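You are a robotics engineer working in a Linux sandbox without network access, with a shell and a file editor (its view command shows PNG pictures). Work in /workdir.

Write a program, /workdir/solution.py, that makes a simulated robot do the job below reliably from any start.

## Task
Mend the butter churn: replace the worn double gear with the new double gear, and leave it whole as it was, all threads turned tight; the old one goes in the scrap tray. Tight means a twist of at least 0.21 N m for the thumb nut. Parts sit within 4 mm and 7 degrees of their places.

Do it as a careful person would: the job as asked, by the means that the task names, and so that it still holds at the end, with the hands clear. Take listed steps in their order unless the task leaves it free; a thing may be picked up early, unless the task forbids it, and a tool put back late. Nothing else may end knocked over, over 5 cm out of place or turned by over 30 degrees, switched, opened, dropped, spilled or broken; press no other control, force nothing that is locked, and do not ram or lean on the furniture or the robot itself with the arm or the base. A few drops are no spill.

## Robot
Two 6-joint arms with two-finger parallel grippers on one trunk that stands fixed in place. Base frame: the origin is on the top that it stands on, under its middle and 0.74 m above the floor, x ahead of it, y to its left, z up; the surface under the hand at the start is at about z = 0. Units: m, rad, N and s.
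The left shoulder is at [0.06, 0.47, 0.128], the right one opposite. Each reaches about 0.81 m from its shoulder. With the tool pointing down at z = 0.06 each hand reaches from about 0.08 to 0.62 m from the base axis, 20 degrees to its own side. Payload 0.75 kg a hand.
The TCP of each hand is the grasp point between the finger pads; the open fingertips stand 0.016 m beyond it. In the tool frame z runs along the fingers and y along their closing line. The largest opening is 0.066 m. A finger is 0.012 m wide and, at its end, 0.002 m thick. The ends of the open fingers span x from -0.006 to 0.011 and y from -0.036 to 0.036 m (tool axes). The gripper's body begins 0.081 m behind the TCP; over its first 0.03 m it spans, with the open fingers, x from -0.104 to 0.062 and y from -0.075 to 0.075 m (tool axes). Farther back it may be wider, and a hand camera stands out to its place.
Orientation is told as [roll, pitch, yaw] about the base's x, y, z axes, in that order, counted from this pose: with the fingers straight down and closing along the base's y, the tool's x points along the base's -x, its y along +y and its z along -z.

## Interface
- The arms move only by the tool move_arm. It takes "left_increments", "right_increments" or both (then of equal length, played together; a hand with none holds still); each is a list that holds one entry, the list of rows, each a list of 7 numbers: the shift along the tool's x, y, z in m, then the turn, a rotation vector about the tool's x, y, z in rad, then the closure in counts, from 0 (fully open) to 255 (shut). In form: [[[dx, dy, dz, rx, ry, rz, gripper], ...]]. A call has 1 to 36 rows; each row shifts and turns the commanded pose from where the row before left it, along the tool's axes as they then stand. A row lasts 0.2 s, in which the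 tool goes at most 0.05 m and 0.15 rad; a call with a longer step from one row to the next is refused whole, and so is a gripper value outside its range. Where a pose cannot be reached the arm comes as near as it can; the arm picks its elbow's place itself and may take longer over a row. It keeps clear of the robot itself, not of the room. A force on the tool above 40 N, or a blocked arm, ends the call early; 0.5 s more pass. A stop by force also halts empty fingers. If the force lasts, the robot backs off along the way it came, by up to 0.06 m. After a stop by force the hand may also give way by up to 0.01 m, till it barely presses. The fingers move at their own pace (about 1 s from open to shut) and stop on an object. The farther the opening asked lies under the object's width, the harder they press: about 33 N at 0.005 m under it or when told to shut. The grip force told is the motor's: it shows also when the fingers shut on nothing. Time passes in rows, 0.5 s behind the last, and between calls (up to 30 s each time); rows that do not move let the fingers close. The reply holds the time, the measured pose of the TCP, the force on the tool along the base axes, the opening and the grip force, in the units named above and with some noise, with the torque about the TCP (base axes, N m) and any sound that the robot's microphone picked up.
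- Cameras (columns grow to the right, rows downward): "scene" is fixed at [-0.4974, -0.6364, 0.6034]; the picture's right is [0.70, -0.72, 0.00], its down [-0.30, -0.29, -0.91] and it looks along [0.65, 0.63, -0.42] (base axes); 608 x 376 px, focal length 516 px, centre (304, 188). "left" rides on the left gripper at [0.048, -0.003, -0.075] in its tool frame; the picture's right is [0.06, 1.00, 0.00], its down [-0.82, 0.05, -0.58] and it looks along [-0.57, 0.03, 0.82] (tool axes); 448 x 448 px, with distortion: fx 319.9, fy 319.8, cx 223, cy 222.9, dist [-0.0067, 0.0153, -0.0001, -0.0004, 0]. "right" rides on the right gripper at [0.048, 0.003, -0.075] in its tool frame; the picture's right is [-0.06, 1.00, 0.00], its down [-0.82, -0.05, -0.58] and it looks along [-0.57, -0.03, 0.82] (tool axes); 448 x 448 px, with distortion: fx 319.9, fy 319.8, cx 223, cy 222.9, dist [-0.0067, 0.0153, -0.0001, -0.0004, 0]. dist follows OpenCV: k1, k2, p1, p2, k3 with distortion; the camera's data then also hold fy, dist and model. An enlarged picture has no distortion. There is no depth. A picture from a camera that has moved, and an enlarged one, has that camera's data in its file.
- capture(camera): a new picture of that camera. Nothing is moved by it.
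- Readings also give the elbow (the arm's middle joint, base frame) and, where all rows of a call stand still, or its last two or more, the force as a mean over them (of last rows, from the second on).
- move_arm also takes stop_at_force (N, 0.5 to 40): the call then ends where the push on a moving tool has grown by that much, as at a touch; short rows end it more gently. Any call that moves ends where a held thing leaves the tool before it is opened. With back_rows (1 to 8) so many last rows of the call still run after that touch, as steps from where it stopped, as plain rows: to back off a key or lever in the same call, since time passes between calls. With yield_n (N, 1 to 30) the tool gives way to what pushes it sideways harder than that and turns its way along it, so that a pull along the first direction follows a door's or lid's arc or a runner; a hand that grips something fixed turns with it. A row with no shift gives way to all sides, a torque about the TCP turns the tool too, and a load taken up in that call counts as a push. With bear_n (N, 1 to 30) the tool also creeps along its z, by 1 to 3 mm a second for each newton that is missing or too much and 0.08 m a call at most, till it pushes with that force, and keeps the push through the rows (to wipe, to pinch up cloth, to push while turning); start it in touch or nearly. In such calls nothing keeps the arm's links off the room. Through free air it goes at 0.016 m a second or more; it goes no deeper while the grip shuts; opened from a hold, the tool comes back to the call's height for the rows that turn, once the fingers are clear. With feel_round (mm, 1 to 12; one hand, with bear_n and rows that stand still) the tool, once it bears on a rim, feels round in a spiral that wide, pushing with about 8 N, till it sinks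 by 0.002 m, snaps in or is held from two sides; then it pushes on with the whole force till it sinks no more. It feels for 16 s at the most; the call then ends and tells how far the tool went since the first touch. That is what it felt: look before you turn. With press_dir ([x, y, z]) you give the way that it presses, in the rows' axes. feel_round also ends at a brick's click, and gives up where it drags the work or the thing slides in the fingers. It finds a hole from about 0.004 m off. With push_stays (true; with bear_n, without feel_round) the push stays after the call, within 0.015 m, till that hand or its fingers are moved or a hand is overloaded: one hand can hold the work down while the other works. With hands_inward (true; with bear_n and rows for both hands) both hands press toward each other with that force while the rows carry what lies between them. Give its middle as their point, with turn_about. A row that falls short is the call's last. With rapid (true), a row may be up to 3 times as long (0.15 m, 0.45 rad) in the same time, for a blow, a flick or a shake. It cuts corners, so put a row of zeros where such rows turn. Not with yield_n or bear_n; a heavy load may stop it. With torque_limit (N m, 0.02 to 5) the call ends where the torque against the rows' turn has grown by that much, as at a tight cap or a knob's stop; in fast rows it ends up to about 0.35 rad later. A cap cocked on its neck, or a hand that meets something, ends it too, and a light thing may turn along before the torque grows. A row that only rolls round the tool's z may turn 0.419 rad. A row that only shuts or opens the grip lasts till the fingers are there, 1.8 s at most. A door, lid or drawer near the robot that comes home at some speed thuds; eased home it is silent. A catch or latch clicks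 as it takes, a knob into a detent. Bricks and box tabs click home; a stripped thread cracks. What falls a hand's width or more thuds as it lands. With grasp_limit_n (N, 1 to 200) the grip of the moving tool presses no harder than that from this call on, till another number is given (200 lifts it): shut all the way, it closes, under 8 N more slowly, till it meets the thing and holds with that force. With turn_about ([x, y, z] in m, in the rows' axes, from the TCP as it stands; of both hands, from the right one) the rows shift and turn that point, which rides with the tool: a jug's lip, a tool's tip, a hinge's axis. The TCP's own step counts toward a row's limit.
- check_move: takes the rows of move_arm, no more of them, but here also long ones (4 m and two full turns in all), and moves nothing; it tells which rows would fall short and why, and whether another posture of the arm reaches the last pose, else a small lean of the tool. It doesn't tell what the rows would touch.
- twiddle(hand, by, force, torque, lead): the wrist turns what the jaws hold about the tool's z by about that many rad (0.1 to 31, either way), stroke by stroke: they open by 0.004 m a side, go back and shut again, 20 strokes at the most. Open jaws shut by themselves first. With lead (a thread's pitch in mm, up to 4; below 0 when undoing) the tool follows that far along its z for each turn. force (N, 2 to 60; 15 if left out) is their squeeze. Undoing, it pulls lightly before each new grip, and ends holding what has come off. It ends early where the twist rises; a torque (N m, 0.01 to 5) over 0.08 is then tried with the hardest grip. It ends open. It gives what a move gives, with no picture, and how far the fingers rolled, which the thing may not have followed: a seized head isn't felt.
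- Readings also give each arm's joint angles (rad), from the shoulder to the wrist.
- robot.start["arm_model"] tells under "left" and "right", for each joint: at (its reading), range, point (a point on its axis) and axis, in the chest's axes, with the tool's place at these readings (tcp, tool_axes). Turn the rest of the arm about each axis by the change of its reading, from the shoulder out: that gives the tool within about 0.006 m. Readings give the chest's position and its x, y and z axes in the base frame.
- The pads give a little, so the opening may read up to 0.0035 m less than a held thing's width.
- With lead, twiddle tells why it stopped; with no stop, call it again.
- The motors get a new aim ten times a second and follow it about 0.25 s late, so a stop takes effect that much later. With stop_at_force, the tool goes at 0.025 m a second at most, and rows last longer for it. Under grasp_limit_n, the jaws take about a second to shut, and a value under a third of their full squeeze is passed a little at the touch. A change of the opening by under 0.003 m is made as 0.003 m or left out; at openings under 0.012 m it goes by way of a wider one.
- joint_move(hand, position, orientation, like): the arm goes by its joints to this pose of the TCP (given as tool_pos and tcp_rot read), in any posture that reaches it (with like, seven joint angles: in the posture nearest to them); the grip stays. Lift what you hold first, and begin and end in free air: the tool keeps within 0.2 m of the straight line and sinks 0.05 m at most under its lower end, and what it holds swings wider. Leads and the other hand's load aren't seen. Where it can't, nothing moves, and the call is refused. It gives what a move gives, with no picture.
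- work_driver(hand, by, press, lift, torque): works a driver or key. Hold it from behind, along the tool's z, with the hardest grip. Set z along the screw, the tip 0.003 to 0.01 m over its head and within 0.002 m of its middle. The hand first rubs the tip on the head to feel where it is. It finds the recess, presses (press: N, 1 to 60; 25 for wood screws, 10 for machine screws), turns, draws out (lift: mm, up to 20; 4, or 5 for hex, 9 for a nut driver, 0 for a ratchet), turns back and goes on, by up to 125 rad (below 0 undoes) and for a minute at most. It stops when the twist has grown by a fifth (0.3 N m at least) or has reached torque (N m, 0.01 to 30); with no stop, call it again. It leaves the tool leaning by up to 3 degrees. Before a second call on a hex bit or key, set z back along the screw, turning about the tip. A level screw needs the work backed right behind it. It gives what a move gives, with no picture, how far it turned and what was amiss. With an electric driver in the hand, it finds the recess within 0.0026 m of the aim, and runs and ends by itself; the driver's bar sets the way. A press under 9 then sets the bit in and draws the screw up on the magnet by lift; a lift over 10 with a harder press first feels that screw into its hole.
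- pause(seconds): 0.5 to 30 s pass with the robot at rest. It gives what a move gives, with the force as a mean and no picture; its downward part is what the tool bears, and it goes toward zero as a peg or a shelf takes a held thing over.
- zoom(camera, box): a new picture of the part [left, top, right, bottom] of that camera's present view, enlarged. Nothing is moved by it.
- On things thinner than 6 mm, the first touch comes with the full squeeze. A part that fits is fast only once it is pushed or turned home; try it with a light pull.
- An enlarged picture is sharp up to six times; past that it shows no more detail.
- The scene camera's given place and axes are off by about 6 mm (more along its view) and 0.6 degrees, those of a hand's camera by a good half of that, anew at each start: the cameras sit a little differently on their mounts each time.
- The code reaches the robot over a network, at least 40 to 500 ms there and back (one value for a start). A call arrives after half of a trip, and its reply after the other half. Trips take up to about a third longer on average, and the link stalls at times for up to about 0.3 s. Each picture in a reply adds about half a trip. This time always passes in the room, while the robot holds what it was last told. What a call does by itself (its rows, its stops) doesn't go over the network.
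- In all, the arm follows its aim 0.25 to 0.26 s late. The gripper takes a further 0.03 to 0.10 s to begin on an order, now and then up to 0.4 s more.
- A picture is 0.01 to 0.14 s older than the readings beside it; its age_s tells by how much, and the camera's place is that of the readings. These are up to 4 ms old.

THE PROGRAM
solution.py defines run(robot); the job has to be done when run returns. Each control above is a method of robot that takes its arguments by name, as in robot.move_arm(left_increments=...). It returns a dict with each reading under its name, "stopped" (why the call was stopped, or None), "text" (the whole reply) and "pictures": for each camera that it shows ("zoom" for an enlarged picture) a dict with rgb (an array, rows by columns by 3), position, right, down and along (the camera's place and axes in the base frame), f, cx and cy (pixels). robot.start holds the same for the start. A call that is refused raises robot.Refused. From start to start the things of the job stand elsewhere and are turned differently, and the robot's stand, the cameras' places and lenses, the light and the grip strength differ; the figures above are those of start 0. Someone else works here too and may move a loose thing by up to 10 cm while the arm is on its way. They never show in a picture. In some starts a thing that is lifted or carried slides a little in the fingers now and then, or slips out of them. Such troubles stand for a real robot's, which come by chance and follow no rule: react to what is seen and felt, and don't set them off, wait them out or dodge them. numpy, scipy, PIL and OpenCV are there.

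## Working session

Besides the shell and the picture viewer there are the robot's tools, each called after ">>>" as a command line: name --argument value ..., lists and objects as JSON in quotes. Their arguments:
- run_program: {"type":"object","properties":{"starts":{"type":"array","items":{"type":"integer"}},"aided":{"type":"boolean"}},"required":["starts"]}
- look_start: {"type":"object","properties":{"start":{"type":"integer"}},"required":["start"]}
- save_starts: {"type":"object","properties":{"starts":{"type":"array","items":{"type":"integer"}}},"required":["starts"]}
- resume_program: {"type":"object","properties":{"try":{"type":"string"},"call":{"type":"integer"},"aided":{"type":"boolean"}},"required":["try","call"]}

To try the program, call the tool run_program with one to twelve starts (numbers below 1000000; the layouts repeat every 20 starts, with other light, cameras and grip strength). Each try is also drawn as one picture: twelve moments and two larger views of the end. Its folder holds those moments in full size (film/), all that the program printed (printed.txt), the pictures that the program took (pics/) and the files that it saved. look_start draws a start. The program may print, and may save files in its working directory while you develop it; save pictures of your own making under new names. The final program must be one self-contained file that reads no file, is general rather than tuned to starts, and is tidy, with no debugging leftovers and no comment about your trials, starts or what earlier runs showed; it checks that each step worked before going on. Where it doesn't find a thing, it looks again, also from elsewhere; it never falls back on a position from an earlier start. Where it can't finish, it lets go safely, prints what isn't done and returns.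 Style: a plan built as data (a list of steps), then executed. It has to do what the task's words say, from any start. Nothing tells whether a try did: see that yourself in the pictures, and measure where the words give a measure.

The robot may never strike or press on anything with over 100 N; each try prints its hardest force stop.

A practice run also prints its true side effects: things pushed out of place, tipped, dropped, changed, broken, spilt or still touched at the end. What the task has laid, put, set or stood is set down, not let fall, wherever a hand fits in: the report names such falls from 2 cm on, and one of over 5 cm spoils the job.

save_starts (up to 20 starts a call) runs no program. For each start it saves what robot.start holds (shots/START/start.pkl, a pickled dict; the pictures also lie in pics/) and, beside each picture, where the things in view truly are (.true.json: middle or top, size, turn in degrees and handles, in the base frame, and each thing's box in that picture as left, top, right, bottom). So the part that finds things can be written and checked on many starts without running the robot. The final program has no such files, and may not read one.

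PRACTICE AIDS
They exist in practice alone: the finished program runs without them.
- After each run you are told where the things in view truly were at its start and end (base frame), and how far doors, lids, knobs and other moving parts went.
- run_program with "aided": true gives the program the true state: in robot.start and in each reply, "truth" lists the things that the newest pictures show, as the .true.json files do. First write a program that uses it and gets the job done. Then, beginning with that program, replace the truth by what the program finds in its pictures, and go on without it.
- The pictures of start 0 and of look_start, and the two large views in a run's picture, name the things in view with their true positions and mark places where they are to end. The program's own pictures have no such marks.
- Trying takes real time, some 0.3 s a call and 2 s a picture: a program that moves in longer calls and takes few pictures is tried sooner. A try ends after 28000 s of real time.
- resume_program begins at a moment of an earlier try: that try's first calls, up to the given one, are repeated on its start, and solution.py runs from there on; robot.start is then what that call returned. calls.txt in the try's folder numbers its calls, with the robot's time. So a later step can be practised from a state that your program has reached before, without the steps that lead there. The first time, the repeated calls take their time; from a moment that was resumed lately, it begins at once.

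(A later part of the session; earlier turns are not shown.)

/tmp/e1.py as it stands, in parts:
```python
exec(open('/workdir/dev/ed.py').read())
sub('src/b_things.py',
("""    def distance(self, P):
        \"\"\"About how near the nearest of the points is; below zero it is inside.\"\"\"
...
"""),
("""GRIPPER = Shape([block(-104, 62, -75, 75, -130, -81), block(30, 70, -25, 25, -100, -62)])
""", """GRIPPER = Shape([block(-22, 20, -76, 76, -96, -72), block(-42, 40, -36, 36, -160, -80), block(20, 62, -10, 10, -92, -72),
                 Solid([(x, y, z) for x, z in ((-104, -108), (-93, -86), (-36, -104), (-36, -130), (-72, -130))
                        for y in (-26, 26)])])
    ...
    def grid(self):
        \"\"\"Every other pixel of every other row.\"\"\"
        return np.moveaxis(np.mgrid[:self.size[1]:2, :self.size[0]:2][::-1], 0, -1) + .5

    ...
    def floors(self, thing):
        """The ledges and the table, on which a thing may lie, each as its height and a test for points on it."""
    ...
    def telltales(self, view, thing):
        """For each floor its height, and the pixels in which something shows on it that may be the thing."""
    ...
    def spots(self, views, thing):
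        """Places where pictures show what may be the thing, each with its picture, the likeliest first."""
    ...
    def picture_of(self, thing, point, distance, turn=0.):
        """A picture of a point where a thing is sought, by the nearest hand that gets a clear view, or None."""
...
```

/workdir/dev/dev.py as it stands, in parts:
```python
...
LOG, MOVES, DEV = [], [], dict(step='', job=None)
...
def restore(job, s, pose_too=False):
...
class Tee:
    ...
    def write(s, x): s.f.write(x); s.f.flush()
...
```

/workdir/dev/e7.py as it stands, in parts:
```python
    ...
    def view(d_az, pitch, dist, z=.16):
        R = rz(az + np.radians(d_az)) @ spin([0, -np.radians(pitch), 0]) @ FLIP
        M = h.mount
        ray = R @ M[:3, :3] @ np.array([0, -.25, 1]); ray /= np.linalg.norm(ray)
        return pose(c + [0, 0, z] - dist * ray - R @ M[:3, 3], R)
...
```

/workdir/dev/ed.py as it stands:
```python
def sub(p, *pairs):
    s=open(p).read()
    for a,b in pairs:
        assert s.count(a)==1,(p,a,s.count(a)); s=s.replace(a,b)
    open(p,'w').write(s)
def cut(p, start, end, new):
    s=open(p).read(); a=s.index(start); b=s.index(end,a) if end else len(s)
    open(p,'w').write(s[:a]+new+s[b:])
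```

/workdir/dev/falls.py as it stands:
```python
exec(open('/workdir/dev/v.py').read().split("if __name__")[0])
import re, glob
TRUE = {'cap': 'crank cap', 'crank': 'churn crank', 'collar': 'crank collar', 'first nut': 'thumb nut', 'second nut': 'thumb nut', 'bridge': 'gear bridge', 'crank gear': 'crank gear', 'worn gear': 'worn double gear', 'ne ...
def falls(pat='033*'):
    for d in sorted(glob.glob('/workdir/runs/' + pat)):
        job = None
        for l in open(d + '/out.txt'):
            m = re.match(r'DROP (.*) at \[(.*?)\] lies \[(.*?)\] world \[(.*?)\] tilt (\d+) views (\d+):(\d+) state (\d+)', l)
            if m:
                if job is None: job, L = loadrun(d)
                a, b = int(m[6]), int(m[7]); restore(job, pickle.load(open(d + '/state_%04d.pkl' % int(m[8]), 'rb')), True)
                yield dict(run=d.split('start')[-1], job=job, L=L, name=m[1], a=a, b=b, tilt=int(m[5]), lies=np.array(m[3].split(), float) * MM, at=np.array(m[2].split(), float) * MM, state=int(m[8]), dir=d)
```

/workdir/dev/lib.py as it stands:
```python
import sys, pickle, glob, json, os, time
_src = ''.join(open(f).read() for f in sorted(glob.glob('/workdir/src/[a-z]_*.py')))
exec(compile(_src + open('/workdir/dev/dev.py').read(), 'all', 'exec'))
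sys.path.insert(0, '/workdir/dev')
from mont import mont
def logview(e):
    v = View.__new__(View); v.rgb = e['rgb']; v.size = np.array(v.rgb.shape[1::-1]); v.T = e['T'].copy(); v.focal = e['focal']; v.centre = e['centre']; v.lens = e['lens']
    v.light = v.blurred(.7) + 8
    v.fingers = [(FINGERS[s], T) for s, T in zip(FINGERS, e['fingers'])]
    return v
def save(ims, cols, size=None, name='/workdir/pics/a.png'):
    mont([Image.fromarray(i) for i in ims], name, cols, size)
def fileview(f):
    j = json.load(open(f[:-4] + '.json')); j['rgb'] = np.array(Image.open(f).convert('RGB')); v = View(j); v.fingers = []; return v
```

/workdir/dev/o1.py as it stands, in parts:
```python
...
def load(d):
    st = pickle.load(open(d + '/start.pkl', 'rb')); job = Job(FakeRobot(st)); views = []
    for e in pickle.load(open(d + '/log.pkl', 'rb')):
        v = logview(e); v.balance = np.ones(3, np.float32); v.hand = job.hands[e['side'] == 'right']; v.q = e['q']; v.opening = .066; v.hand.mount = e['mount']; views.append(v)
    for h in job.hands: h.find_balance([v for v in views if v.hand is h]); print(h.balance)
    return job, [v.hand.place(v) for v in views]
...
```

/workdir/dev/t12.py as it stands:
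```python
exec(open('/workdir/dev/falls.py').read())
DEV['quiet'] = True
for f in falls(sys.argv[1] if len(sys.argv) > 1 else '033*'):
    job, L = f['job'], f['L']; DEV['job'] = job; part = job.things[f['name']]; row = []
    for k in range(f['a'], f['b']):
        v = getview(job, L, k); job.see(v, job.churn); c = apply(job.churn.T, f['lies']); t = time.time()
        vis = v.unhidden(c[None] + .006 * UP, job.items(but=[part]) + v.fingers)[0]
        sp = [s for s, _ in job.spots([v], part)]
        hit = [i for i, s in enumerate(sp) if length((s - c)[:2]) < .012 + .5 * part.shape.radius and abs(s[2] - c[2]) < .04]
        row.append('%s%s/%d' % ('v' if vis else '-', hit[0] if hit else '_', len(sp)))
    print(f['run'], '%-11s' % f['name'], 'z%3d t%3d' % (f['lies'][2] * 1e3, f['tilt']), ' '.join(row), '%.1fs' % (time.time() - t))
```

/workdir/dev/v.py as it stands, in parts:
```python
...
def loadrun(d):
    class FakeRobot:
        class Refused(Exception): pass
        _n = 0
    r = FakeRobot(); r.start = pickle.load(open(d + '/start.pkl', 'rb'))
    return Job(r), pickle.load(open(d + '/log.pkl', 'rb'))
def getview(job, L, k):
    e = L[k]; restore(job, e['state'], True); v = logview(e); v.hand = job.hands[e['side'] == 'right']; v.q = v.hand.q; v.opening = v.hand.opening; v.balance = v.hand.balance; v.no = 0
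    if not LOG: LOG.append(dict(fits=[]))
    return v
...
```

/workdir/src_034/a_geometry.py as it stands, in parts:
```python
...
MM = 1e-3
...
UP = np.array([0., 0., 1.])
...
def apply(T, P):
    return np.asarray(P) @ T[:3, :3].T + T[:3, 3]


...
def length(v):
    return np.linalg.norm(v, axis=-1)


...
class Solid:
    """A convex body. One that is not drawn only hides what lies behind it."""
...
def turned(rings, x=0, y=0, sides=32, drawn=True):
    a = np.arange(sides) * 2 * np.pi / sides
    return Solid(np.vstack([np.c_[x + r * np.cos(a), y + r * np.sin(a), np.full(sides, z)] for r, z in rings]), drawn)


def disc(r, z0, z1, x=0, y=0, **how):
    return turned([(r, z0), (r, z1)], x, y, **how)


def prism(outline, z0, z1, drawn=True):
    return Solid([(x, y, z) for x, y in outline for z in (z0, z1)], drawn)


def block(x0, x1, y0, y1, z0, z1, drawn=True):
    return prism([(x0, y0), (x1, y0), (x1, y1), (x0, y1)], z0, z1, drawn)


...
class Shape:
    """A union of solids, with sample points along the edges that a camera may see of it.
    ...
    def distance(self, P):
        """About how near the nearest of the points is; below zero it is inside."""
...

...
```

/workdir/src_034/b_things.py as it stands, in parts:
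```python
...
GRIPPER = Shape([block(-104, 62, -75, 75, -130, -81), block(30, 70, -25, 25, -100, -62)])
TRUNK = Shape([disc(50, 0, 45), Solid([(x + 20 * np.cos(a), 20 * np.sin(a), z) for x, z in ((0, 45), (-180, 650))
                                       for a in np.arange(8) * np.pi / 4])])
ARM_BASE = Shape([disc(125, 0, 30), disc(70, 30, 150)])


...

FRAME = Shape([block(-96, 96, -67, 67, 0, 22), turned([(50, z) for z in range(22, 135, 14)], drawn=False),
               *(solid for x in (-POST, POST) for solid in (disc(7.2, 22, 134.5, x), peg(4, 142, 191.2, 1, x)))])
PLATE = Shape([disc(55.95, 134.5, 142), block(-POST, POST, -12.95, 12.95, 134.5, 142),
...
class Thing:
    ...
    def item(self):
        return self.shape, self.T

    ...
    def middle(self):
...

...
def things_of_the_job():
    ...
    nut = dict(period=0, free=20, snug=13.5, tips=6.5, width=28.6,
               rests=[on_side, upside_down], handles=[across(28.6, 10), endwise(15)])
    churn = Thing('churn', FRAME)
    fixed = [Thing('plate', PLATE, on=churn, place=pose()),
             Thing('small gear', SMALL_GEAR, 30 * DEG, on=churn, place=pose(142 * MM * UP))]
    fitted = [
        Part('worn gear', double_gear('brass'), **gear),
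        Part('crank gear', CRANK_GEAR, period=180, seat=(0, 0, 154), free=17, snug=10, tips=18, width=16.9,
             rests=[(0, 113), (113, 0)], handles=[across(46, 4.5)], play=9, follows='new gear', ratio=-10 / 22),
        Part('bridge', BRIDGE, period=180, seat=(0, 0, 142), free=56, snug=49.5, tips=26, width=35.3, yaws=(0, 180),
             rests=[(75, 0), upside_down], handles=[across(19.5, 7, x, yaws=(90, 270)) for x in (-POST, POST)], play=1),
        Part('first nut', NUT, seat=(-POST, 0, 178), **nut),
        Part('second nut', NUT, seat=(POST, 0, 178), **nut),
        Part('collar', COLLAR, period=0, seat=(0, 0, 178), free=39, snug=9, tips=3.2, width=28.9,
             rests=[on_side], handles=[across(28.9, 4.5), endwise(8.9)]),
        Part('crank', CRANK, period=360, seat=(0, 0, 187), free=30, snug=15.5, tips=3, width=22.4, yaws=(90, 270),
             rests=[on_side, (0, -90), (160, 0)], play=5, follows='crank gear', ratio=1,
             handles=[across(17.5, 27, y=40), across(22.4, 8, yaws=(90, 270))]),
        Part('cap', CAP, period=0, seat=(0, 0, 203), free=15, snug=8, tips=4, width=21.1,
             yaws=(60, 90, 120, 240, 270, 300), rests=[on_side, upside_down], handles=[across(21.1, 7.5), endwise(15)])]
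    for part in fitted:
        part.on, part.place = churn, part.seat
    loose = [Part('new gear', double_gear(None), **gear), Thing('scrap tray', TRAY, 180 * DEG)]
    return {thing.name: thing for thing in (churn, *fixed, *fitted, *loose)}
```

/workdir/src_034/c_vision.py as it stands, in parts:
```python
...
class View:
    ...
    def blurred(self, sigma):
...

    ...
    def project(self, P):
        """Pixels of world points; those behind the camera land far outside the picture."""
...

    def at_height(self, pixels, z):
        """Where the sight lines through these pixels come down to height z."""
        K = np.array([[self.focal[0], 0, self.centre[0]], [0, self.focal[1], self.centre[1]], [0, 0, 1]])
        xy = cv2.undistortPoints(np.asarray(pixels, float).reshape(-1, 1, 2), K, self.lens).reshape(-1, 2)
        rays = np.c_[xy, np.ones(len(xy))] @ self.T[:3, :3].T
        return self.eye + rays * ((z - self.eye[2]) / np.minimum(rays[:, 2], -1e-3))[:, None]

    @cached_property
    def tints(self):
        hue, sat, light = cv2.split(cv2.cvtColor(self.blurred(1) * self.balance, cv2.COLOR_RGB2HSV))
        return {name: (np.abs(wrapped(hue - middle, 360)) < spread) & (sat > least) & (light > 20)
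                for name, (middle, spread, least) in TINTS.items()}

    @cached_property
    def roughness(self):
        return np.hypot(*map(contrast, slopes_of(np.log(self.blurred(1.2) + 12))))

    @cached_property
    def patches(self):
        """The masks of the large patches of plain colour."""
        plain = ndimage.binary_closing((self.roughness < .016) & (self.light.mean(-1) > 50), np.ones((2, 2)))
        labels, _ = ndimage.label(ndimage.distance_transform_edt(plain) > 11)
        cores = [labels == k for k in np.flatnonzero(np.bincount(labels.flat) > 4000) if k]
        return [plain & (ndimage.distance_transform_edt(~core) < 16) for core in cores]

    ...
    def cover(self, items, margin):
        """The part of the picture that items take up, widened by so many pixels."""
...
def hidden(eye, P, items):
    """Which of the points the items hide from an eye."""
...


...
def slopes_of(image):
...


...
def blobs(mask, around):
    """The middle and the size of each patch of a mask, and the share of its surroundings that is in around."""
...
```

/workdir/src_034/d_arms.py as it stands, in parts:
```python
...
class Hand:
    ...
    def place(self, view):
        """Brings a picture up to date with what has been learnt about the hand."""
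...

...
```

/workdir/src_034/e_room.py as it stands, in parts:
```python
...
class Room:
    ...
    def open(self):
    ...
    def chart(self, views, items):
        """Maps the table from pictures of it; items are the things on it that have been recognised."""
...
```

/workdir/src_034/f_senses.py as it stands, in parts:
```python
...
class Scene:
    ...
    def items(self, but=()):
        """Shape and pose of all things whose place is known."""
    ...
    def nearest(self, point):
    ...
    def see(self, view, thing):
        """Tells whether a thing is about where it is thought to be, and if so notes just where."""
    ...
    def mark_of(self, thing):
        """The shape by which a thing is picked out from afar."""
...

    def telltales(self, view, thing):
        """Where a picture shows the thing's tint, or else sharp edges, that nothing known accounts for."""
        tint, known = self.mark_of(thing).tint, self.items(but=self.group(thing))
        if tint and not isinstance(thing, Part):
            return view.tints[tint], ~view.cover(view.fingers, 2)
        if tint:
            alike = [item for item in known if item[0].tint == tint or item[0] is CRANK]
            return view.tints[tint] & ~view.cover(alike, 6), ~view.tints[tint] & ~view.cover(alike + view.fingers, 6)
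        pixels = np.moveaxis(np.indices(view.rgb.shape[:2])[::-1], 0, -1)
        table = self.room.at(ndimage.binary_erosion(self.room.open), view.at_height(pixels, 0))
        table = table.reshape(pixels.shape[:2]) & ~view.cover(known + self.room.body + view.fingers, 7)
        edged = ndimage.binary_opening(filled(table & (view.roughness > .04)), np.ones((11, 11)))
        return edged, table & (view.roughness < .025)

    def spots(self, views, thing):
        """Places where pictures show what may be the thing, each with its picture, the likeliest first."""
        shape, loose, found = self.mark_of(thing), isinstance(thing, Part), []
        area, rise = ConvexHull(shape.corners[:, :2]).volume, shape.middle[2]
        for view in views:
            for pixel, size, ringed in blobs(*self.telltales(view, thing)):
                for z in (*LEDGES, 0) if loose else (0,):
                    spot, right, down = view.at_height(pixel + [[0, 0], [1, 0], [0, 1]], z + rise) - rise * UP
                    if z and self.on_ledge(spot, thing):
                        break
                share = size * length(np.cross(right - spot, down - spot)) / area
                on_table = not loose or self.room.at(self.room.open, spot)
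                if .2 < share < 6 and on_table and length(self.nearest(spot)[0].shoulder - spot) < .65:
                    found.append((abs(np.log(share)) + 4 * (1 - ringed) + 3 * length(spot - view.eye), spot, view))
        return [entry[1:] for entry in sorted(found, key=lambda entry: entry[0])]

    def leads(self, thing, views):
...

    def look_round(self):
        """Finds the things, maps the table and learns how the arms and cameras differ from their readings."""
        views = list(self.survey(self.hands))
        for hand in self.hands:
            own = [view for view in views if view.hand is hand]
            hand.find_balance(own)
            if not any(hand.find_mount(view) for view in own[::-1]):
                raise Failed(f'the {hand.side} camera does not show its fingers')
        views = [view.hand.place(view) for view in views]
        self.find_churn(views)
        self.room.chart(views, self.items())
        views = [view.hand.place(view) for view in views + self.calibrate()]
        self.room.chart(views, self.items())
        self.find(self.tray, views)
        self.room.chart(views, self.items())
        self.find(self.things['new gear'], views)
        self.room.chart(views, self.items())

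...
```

```bash
cd /workdir; python3 - <<'EOF'
s = open('/tmp/e1.py').read()
s = s.replace("sub('src/b_things.py',\n(\"\"\"    def distance(self", "sub('src/a_geometry.py',\n(\"\"\"    def distance(self")
s = s.replace("axis=0)\n\"\"\"),\n(\"\"\"GRIPPER = ", "axis=0)\n\"\"\"),\n(\"\"\"GRIPPER = ")
open('/tmp/e1.py', 'w').write(s)
EOF
grep -n "^GRIPPER\|^CAP\|def put\|def distance" src/*.py
```

```text
src/a_geometry.py:216:    def distance(self, P):
src/b_things.py:16:GRIPPER = Shape([block(-104, 62, -75, 75, -130, -81), block(30, 70, -25, 25, -100, -62)])
src/b_things.py:60:CAP = Shape([turned([(11, 0), (11, 13), (9.05, 15)])])
src/b_things.py:96:    def put(self, T, on):
```

```bash
cd /workdir; python3 - <<'EOF'
s = open('/tmp/e1.py').read()
a = 'axis=0)\n"""),\n("""GRIPPER = '
assert s.count(a) == 1
s = s.replace(a, 'axis=0)\n"""))\nsub("src/b_things.py",\n("""GRIPPER = ')
open('/tmp/e1.py', 'w').write(s)
EOF
python3 /tmp/e1.py && python3 dev/t12.py 2>&1 | grep -v "see\[" | tail -40
```

```text
102 cap         z  8 t180 -_/6 -_/3 -_/3 v_/2 v0/1 v0/1 v0/1 0.4s
102 crank       z 13 t 90 -_/2 -_/3 -_/3 -_/2 v0/2 v0/1 v0/1 0.4s
102 collar      z183 t  0 v0/3 v2/4 v2/5 -_/3 0.4s
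103 cap         z211 t  0 v_/7 v_/6 v_/4 v_/1 v_/7 v_/5 v_/3 0.4s
103 crank       z173 t180 -3/6 v3/4 v1/3 v_/2 0.3s
103 collar      z147 t  0 v3/10 v0/8 v3/7 v_/2 v0/7 v0/8 v0/5 0.4s
103 first nut   z192 t  0 -_/7 v_/7 v1/7 v2/4 v2/7 v_/5 v4/6 0.4s
103 second nut  z  7 t180 -3/10 -_/9 -_/8 -1/5 0.3s
103 bridge      z 15 t 75 v1/4 -_/5 v2/5 v2/4 v0/2 v0/3 v0/1 0.3s
103 crank gear  z 27 t  0 v2/9 v3/6 v2/9 -_/5 v0/7 v0/2 v0/3 0.4s
103 worn gear   z153 t  0 -0/10 -0/7 v0/9 -_/4 0.3s
106 cap         z186 t  0 v1/7 v0/6 v1/5 v_/3 v1/4 v1/5 v0/3 0.4s
106 crank       z208 t  0 v_/3 v_/7 v_/2 v_/4 0.3s
106 collar      z183 t  0 -0/5 -4/7 -1/3 -_/3 0.3s
106 first nut   z  8 t180 -_/4 v3/7 -_/3 v2/3 v1/3 v4/7 v0/3 0.3s
106 second nut  z  7 t  0 v0/5 v_/3 -_/2 v3/5 v0/3 v_/1 v_/3 0.4s
106 bridge      z 26 t174 -_/2 v1/4 v0/2 v0/3 v0/3 v0/2 v0/2 0.3s
97 cap         z 11 t 86 v2/6 -_/5 -_/6 v1/5 v0/3 v0/3 v0/6 0.4s
97 crank       z208 t  0 v_/5 v_/9 v_/4 v_/4 v_/3 v_/3 v_/2 0.4s
98 cap         z  8 t  0 -_/6 v2/5 v3/4 -_/3 v0/1 v0/2 v_/3 0.4s
98 crank       z219 t 28 v_/4 v_/6 v_/4 v_/3 v_/2 v_/3 v_/3 0.4s
98 collar      z183 t  0 -0/6 -4/6 -3/5 -_/4 0.3s
98 first nut   z  7 t180 -_/5 v2/5 v2/5 -_/4 v_/2 v_/2 v_/4 0.4s
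98 second nut  z  8 t180 v0/5 v2/5 -_/4 v2/4 v0/2 v1/5 v_/7 0.4s
98 bridge      z160 t  0 -_/3 -1/2 -1/3 -1/3 0.3s
98 crank gear  z 14 t114 -1/3 v0/4 -_/1 v1/3 v1/2 v0/4 v2/4 0.4s
98 worn gear   z153 t  0 -0/5 -0/6 -0/2 -0/6 0.3s
99 cap         z 11 t 86 -_/2 -_/3 -_/5 v4/5 v0/1 v0/2 v0/1 0.4s
99 crank       z 12 t 90 -_/5 -_/4 -0/4 v0/2 v2/4 v2/3 v2/3 0.5s
99 collar      z183 t  0 v0/7 v0/5 v2/5 v0/8 v0/4 v0/6 v0/2 0.4s
99 first nut   z 14 t 90 -_/6 v0/5 v2/4 -_/5 v2/3 v0/5 v0/4 0.4s
99 second nut  z186 t  0 v0/7 v2/5 v0/6 v3/7 v0/7 v0/5 v0/7 0.4s
99 bridge      z160 t  0 -0/6 -0/3 -0/5 -_/2 0.2s
99 crank gear  z183 t  0 v_/5 v_/6 v_/8 v_/4 v_/4 v_/4 v_/4 0.4s
99 worn gear   z 16 t130 v_/5 -_/4 v0/8 v1/4 v1/5 v2/4 v_/6 0.4s
```

```bash
cd /workdir; cat > dev/t13.py <<'EOF'
exec(open('/workdir/dev/falls.py').read())
DEV['quiet'] = True; ims = []
want = [a.split(':') for a in sys.argv[1:]]
for f in falls():
    for r, n, i in want:
        if r == f['run'] and n == f['name']:
            job, L = f['job'], f['L']; DEV['job'] = job; part = job.things[n]
            v = getview(job, L, f['a'] + int(i)); job.see(v, job.churn); im = v.rgb.copy()
            for z, m in job.telltales(v, part): im[m] = (0, 255, 0) if z == 0 else (0, 255, 255) if z < .1 else (0, 0, 255)
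            for j, (s, _) in enumerate(job.spots([v], part)):
                p = v.project(s + part.shape.middle[2] * UP)[0].astype(int); cv2.putText(im, str(j), tuple(map(int, p)), 0, .6, (255, 0, 255), 2)
            ims.append(im)
save(ims, 3, 448)
EOF
python3 dev/t13.py 102:cap:0 103:collar:0 106:cap:0 "98:first nut:4" "99:worn gear:0" "106:second nut:5"
```

```text
(no output)
```

View /workdir/pics/a.png

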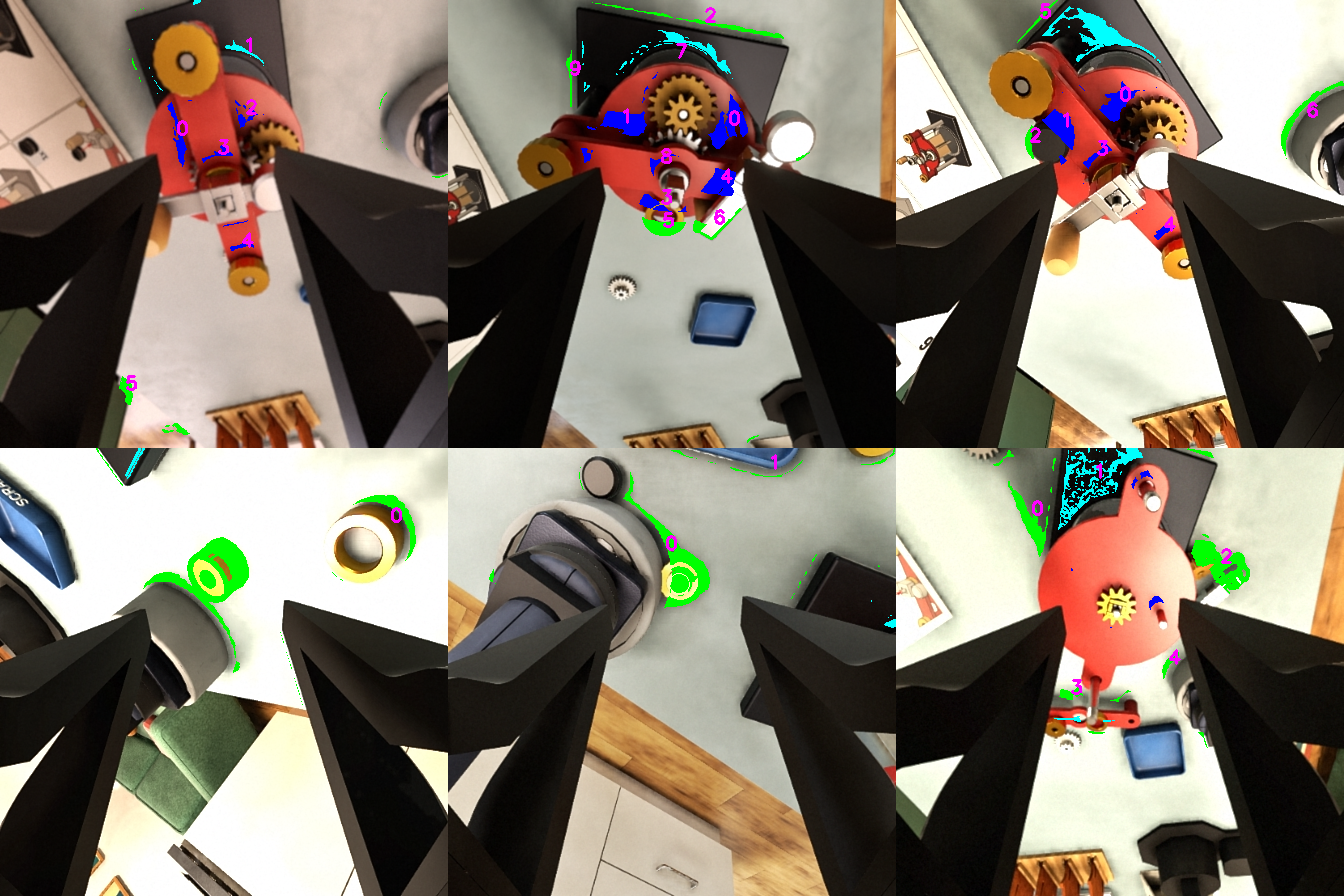

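```bash
cd /workdir; cat > /tmp/e2.py <<'EOF'
exec(open('/workdir/dev/ed.py').read())
sub('src/c_vision.py', ("""    @cached_property
    def roughness(self):
        return np.hypot(*map(contrast, slopes_of(np.log(self.blurred(1.2) + 12))))
""", """    @cached_property
    def sharp(self):
        \"\"\"Where there are crisp edges, which shadows don't have.\"\"\"
        slope = np.hypot(*map(contrast, slopes_of(np.sqrt(self.blurred(1) + 20))))
        return slope - cv2.GaussianBlur(slope, (0, 0), 3) > .13
"""),
("""        plain = ndimage.binary_closing((self.roughness < .016) & (self.light.mean(-1) > 50), np.ones((2, 2)))
""", """        roughness = np.hypot(*map(contrast, slopes_of(np.log(self.blurred(1.2) + 12))))
        plain = ndimage.binary_closing((roughness < .016) & (self.light.mean(-1) > 50), np.ones((2, 2)))
"""))
sub('src/f_senses.py', ("""        edged = (view.roughness > .04) & ~view.cover([item for item in known if item[0].hollow], 7)
""", """        edged = view.sharp & ~view.cover([item for item in known if item[0].hollow], 10)
        if thing.shape.tint:
            edged &= ndimage.binary_dilation(view.tints[thing.shape.tint], iterations=2)
"""))
EOF
python3 /tmp/e2.py && python3 dev/t12.py 2>&1 | grep -v "see\[" | tail -40 | cut -c1-66;python3 dev/t13.py 102:cap:3 103:crank:1 106:cap:0 "98:crank gear:1" "99:crank:3" "98:cap:1"
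```

```text
102 cap         z  8 t180 -_/1 -_/0 -_/0 v_/0 v0/1 v0/1 v0/1 0.4s
102 crank       z 13 t 90 -_/1 -_/0 -_/1 -_/1 v0/1 v0/1 v0/1 0.4s
102 collar      z183 t  0 v_/0 v_/0 v_/0 -_/0 0.4s
103 cap         z211 t  0 v_/0 v_/0 v_/2 v_/0 v_/0 v_/1 v_/0 0.4s
103 crank       z173 t180 -_/2 v_/1 v0/1 v_/0 0.3s
103 collar      z147 t  0 v_/1 v_/0 v0/2 v0/1 v0/3 v0/2 v0/3 0.4s
103 first nut   z192 t  0 -_/1 v_/1 v_/1 v_/1 v2/3 v_/2 v_/0 0.4s
103 second nut  z  7 t180 -_/2 -_/0 -_/2 -_/1 0.4s
103 bridge      z 15 t 75 v0/1 -_/0 v0/1 v0/1 v0/1 v0/1 v0/1 0.3s
103 crank gear  z 27 t  0 v2/3 v0/2 v0/5 -_/2 v0/3 v0/2 v0/1 0.4s
103 worn gear   z153 t  0 -0/2 -0/1 v0/3 -_/2 0.4s
106 cap         z186 t  0 v1/3 v_/0 v1/2 v_/0 v_/2 v0/2 v1/2 0.5s
106 crank       z208 t  0 v_/2 v_/2 v_/1 v_/1 0.4s
106 collar      z183 t  0 -_/0 -_/0 -_/0 -_/0 0.4s
106 first nut   z  8 t180 -_/0 v0/1 -_/0 v0/1 v0/1 v0/1 v0/1 0.4s
106 second nut  z  7 t  0 v0/1 v0/1 -_/0 v0/1 v0/2 v0/1 v0/1 0.4s
106 bridge      z 26 t174 -_/0 v0/1 v0/1 v0/1 v0/1 v0/1 v0/1 0.3s
97 cap         z 11 t 86 v0/1 -_/1 -_/1 v0/1 v0/1 v0/1 v0/2 0.4s
97 crank       z208 t  0 v_/0 v_/3 v_/1 v_/1 v_/0 v_/1 v_/3 0.4s
98 cap         z  8 t  0 -_/1 v0/2 v_/1 -_/0 v0/2 v0/1 v0/2 0.4s
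98 crank       z219 t 28 v_/2 v_/3 v_/2 v_/1 v_/0 v_/2 v_/3 0.4s
98 collar      z183 t  0 -_/0 -_/0 -_/0 -_/0 0.4s
98 first nut   z  7 t180 -_/0 v0/1 v0/1 -_/0 v0/1 v0/1 v0/1 0.4s
98 second nut  z  8 t180 v0/1 v0/1 -_/0 v0/1 v0/1 v0/1 v0/1 0.4s
98 bridge      z160 t  0 -_/0 -_/0 -_/0 -_/0 0.2s
98 crank gear  z 14 t114 -0/2 v0/2 -_/1 v1/2 v0/1 v0/2 v0/4 0.4s
98 worn gear   z153 t  0 -0/1 -0/1 -0/1 -0/1 0.3s
99 cap         z 11 t 86 -_/0 -_/1 -_/1 v1/2 v0/1 v0/2 v0/1 0.4s
99 crank       z 12 t 90 -0/1 -_/0 -0/2 v0/2 v0/2 v0/2 v0/1 0.4s
99 collar      z183 t  0 v0/1 v_/0 v1/2 v0/2 v0/2 v1/2 v0/1 0.4s
99 first nut   z 14 t 90 -_/0 v0/1 v_/1 -0/2 v0/1 v1/2 v0/1 0.5s
99 second nut  z186 t  0 v_/0 v_/0 v1/2 v_/1 v_/0 v_/0 v0/2 0.4s
99 bridge      z160 t  0 -_/0 -_/0 -_/0 -_/0 0.4s
99 crank gear  z183 t  0 v_/2 v_/2 v_/5 v_/3 v_/2 v_/1 v_/2 0.4s
99 worn gear   z 16 t130 v0/1 -_/0 v0/3 v0/1 v0/2 v0/2 v0/1 0.5s
```

View /workdir/pics/a.png

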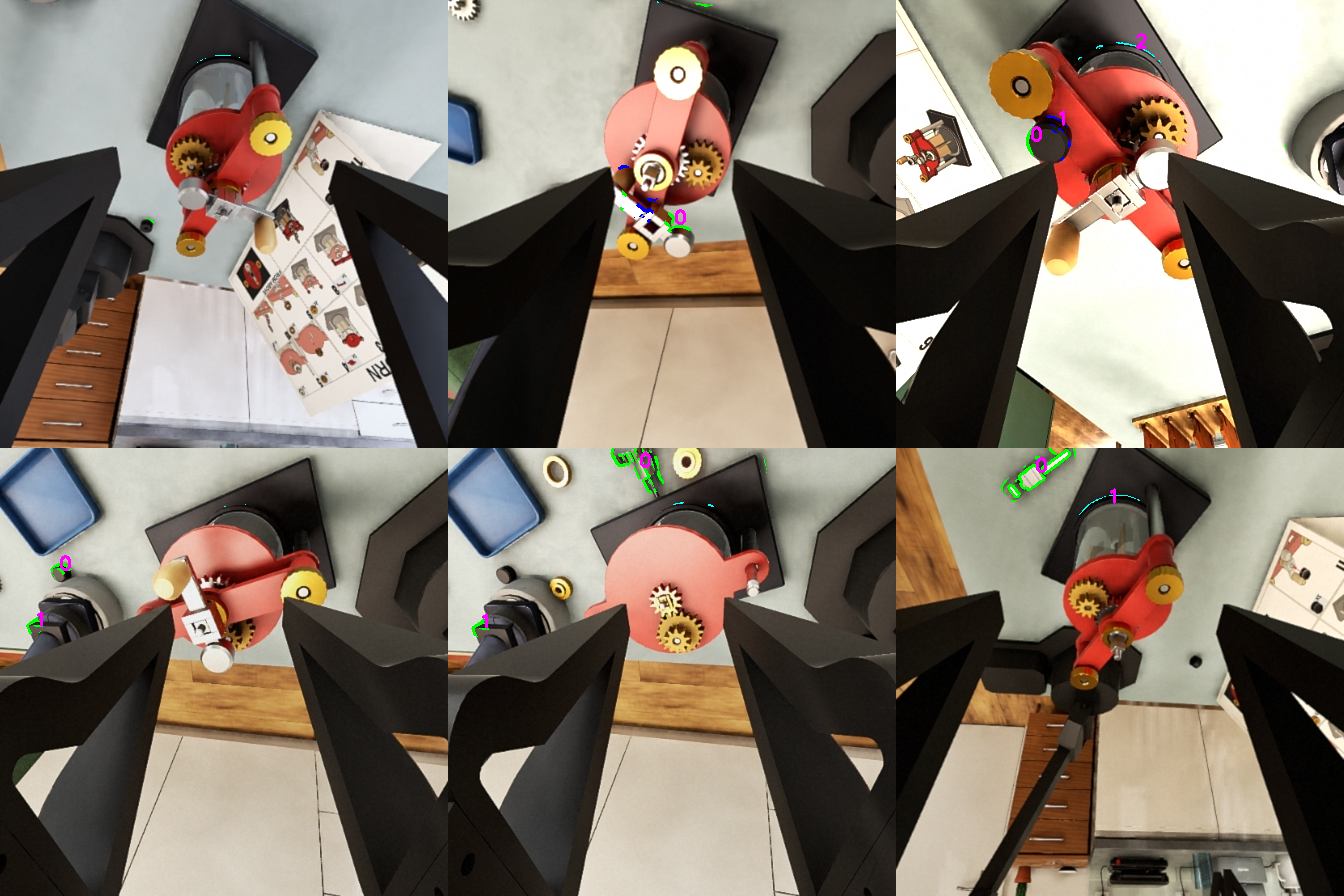

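```bash
cd /workdir; cat > dev/t14.py <<'EOF'
exec(open('/workdir/dev/v.py').read().split("if __name__")[0])
DEV['quiet'] = True; ims = []
for r, ks in (('033_start98', (24, 28, 72)), ('033_start102', (27, 28)), ('033_start99', (34,))):
    job, L = loadrun('runs/' + r); DEV['job'] = job
    for k in ks:
        v = getview(job, L, k); v.rgb = (255 * (v.rgb / 255.) ** .6).astype(np.uint8); im = v.rgb.copy()
        for shape, T in job.room.body:
            for s in shape.solids:
                P = apply(T, s.corners); P = P[(P - v.eye) @ v.T[:3, 2] > .03]
                if len(P) > 2: cv2.polylines(im, [cv2.convexHull(v.project(P).round().astype(np.int32))], True, (0, 255, 0), 1)
        ims.append(im)
save(ims, 3, 448)
EOF
python3 dev/t14.py
```

```text
(no output)
```

View /workdir/pics/a.png

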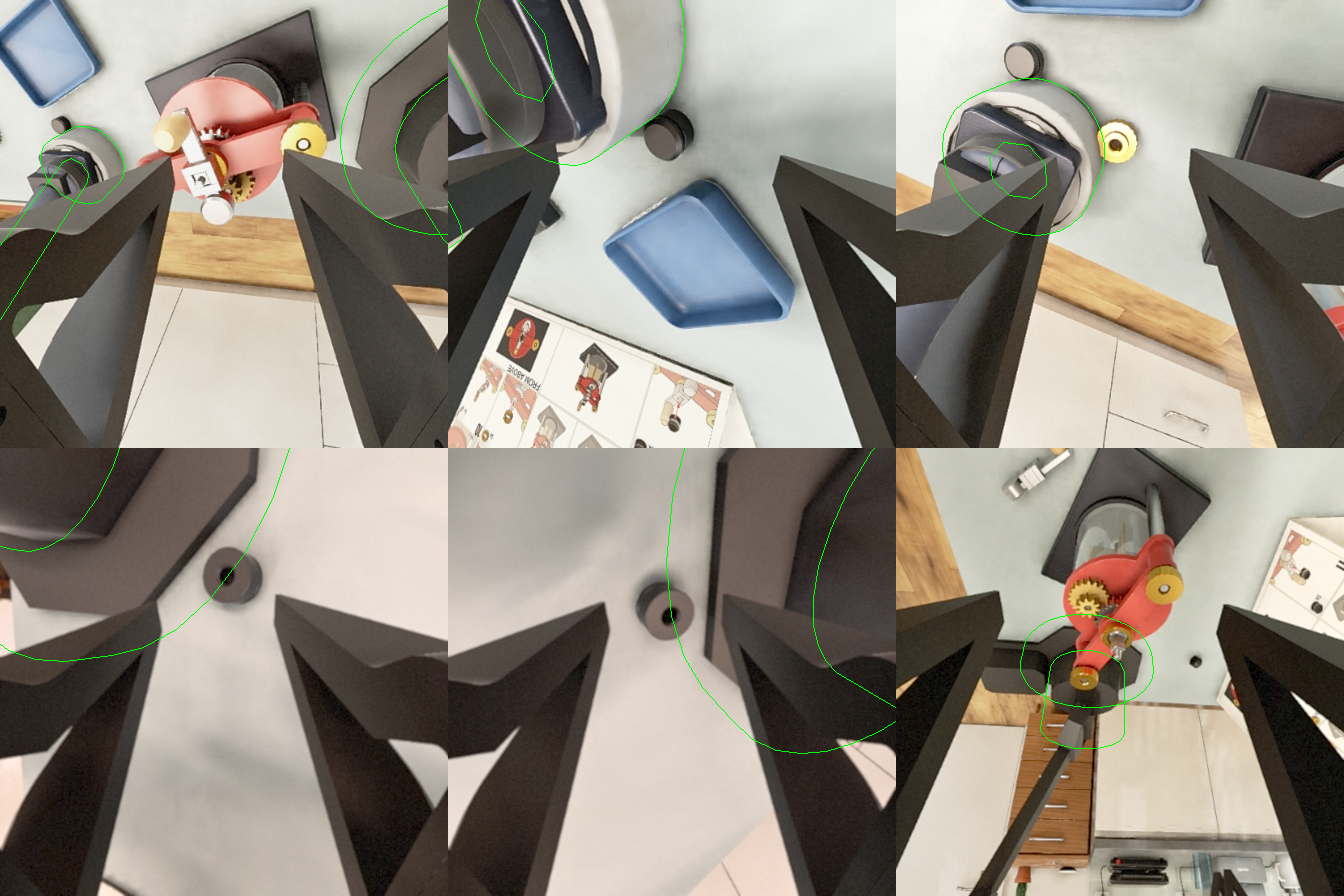

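```bash
cd /workdir; cat > /tmp/e3.py <<'EOF'
exec(open('/workdir/dev/ed.py').read())
sub('src/b_things.py', ("""TRUNK = Shape([disc(50, 0, 45), Solid([(x + 20 * np.cos(a), 20 * np.sin(a), z) for x, z in ((0, 45), (-180, 650))
                                       for a in np.arange(8) * np.pi / 4])])
ARM_BASE = Shape([disc(125, 0, 30), disc(70, 30, 150)])
""", """TRUNK = Shape([disc(50, 0, 45), disc(34, 45, 95, -8),
               Solid([(x + 20 * np.cos(a), 20 * np.sin(a), z) for x, z in ((0, 45), (-180, 650))
                      for a in np.arange(8) * np.pi / 4])])
ARM_BASE = Shape([prism([(110 * np.cos(a), 110 * np.sin(a)) for a in (np.arange(8) + .5) * np.pi / 4], 0, 14),
                  disc(70, 14, 150), block(-200, 0, -50, 50, 0, 60)])
"""), ("""FRAME = Shape([block(-96, 96, -67, 67, 0, 22), turned([(50, z) for z in range(22, 135, 14)], drawn=False),
""", """FRAME = Shape([block(-96, 96, -67, 67, 0, 22), disc(55, 22, 29, drawn=False),
               turned([(50, z) for z in range(22, 135, 14)], drawn=False),
"""))
cut('src/c_vision.py', "def blobs(mask):", None, '''def blobs(heights):
    """For each cluster of pixels that have a height: the middle and area of its outline, and its greatest height."""
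    marked = heights >= 0
    labels, count = ndimage.label(ndimage.binary_dilation(marked, iterations=6))
    for cluster in (marked & (labels == k + 1) for k in range(count)):
        outline = cv2.moments(cv2.convexHull(np.argwhere(cluster)[:, ::-1].astype(np.int32)))
        if outline['m00'] > 60:
            yield np.array([outline['m10'], outline['m01']]) / outline['m00'], outline['m00'], heights[cluster].max()
''')
cut('src/f_senses.py', "    def telltales(self, view, thing):", "    def picture_of(", '''    def telltales(self, view, thing):
        """For each pixel that may show the thing, the height of the floor behind it; for the others, -1."""
        tint = self.mark_of(thing).tint
        if not isinstance(thing, Part):
            return ndimage.binary_opening(view.tints[tint], iterations=2) - 1.
        known, heights = self.items(but=[thing]) + self.room.body + view.fingers, np.full(view.sharp.shape, -1.)
        edged = view.sharp & ~view.cover([item for item in known if item[0].hollow], 10)
        if tint:
            edged &= ndimage.binary_dilation(view.tints[tint], iterations=2)
        for z, on_floor in self.floors(thing):
            P = view.at_height(view.grid, z)
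            bare = on_floor(P)
            bare[bare] = ~hidden(view.eye, P[bare] + 4 * MM * UP, known)
            bare = np.kron(bare.reshape(view.grid.shape[:2]), np.ones((2, 2)))
            heights[edged & (ndimage.distance_transform_edt(bare) > 5)] = z
        return heights

    def spots(self, views, thing):
        """Places where pictures show what may be the thing, each with its picture, the likeliest first."""
        shape, found = self.mark_of(thing), []
        area, rise = ConvexHull(shape.corners[:, :2]).volume, shape.middle[2]
        for view in views:
            for pixel, size, z in blobs(self.telltales(view, thing)):
                spot, right, down = view.at_height(pixel + [[0, 0], [1, 0], [0, 1]], z + rise) - rise * UP
                share = size * length(np.cross(right - spot, down - spot)) / area
                if .15 < share < 6 and length(self.nearest(spot)[0].shoulder - spot) < .65:
                    found.append((abs(np.log(share)) + 3 * length(spot - view.eye), spot, view))
        return [entry[1:] for entry in sorted(found, key=lambda entry: entry[0])]

''')
EOF
python3 /tmp/e3.py && python3 dev/t12.py 2>&1 | grep -v "see\[" | tail -40 | cut -c1-66 | grep -v "z208\|z160\|z211\|collar      z183 t  0 -\|z153"
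cat > dev/t15.py <<'EOF'
# first look: rank of the true spot for churn, tray and new gear in the survey pictures
exec(open('/workdir/dev/v.py').read().split("if __name__")[0])
DEV['quiet'] = True
for r in sys.argv[1:]:
    try:
        job, L = loadrun(r); DEV['job'] = job
        st = sorted(glob.glob(r + '/state_*.pkl'))[1]; s = pickle.load(open(st, 'rb'))
        ks = [k for k, e in enumerate(L) if e['tag'] == 'look_round' and ('survey' in e['who'] or 'calibrate' in e['who'])]
        views = [getview(job, L, k) for k in ks]; restore(job, s, True); views = [v.hand.place(v) for v in views]
    except Exception as e: print(r, 'skip', repr(e)[:40]); continue
    row = []
    for n in ('churn', 'scrap tray', 'new gear'):
        t = job.things[n]; T = t.T.copy(); t.place = None
        if n != 'churn': job.room.chart(views, job.items())
        sp = job.spots(views[:12] if n == 'churn' else views, t); t.place = T
        row.append('%s %s' % (n, ''.join('T' if length((p - T[:3, 3])[:2]) < .03 else '.' for p, _ in sp[:10])))
    print(r[5:], ' | '.join(row))
EOF
python3 dev/t15.py runs/02[0-9]* runs/03[2-4]* 2>&1 | grep -v skip | tail -50
```

```text
102 cap         z  8 t180 -_/1 -_/1 -_/0 v0/1 v0/2 v_/0 v0/3 0.4s
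102 crank       z 13 t 90 -_/1 -_/0 -_/2 -_/1 v0/1 v0/2 v0/2 0.4s
102 collar      z183 t  0 v0/2 v_/0 v_/0 -_/0 0.4s
103 crank       z173 t180 -1/3 v1/2 v0/2 v_/1 0.3s
103 collar      z147 t  0 v0/1 v_/0 v0/1 v0/1 v0/1 v0/1 v0/1 0.6s
103 first nut   z192 t  0 -_/1 v_/1 v0/1 v_/1 v0/2 v_/0 v_/0 0.5s
103 second nut  z  7 t180 -_/2 -_/0 -_/2 -_/2 0.5s
103 bridge      z 15 t 75 v0/1 -_/0 v0/1 v0/1 v0/1 v0/1 v0/1 0.3s
103 crank gear  z 27 t  0 v2/3 v0/1 v0/5 -_/2 v0/4 v0/2 v0/1 0.4s
106 cap         z186 t  0 v1/2 v_/0 v0/1 v_/1 v0/1 v0/2 v0/1 0.4s
106 first nut   z  8 t180 -_/0 v0/1 -_/0 v0/1 v0/1 v0/1 v0/1 0.4s
106 second nut  z  7 t  0 v0/1 v0/1 -_/0 v0/1 v0/1 v0/1 v0/1 0.4s
106 bridge      z 26 t174 -_/0 v0/1 v0/1 v0/1 v0/1 v0/1 v0/1 0.3s
97 cap         z 11 t 86 v0/1 -_/1 -_/0 v0/1 v0/2 v0/2 v0/2 0.4s
98 cap         z  8 t  0 -_/0 v0/1 v_/0 -_/0 v0/1 v0/1 v0/3 0.4s
98 crank       z219 t 28 v_/2 v_/1 v_/1 v_/1 v_/1 v_/2 v_/2 0.4s
98 first nut   z  7 t180 -_/0 v0/1 v0/1 -_/0 v0/1 v0/1 v0/1 0.4s
98 second nut  z  8 t180 v0/1 v0/1 -_/0 v0/1 v0/1 v0/1 v0/1 0.4s
98 crank gear  z 14 t114 -0/1 v0/1 -_/0 v1/2 v0/1 v0/2 v0/3 0.4s
99 cap         z 11 t 86 -_/0 -_/1 -_/0 v0/1 v0/1 v0/2 v0/1 0.3s
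99 crank       z 12 t 90 -0/1 -_/1 -0/1 v0/1 v0/2 v1/2 v0/1 0.5s
99 collar      z183 t  0 v0/1 v_/0 v0/2 v0/2 v0/2 v0/1 v0/1 0.5s
99 first nut   z 14 t 90 -_/0 v0/1 v_/1 -0/2 v0/1 v1/2 v0/1 0.5s
99 second nut  z186 t  0 v_/0 v0/1 v0/2 v_/1 v0/1 v_/0 v0/1 0.5s
99 crank gear  z183 t  0 v_/3 v_/2 v_/3 v_/2 v_/3 v_/1 v_/2 0.4s
99 worn gear   z 16 t130 v0/2 -_/2 v0/4 v0/1 v0/2 v0/2 v0/1 0.5s
020_start40 churn TTT..TT... | scrap tray TTTTTTTTTT | new gear TTTTTTTTTT
020_start41 churn TTT.T..T.. | scrap tray TTTTTTTT.T | new gear TTTTTTTTTT
020_start42 churn T.TTT..T.. | scrap tray TTTTTTTTTT | new gear TTTTTTTTT.
020_start43 churn TT..T.T... | scrap tray TTTTTTTTT | new gear TTTTTT.TTT
020_start44 churn .T...T.T.. | scrap tray TTTTTTTTT. | new gear T.TT.TTTT.
020_start46 churn TTTT..TT.. | scrap tray TTTTTTTTTT | new gear TTTT.T.T.T
020_start47 churn TT.TT.T..T | scrap tray TTTTTTTTT | new gear TTT.TTTT..
020_start49 churn TT..T..... | scrap tray TTTTTTTT.. | new gear TTTTTTTTT.
Traceback (most recent call last):
  File "/workdir/dev/t15.py", line 13, in <module>
    t = job.things[n]; T = t.T.copy(); t.place = None
                           ^^^^^^^^
AttributeError: 'NoneType' object has no attribute 'copy'
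```

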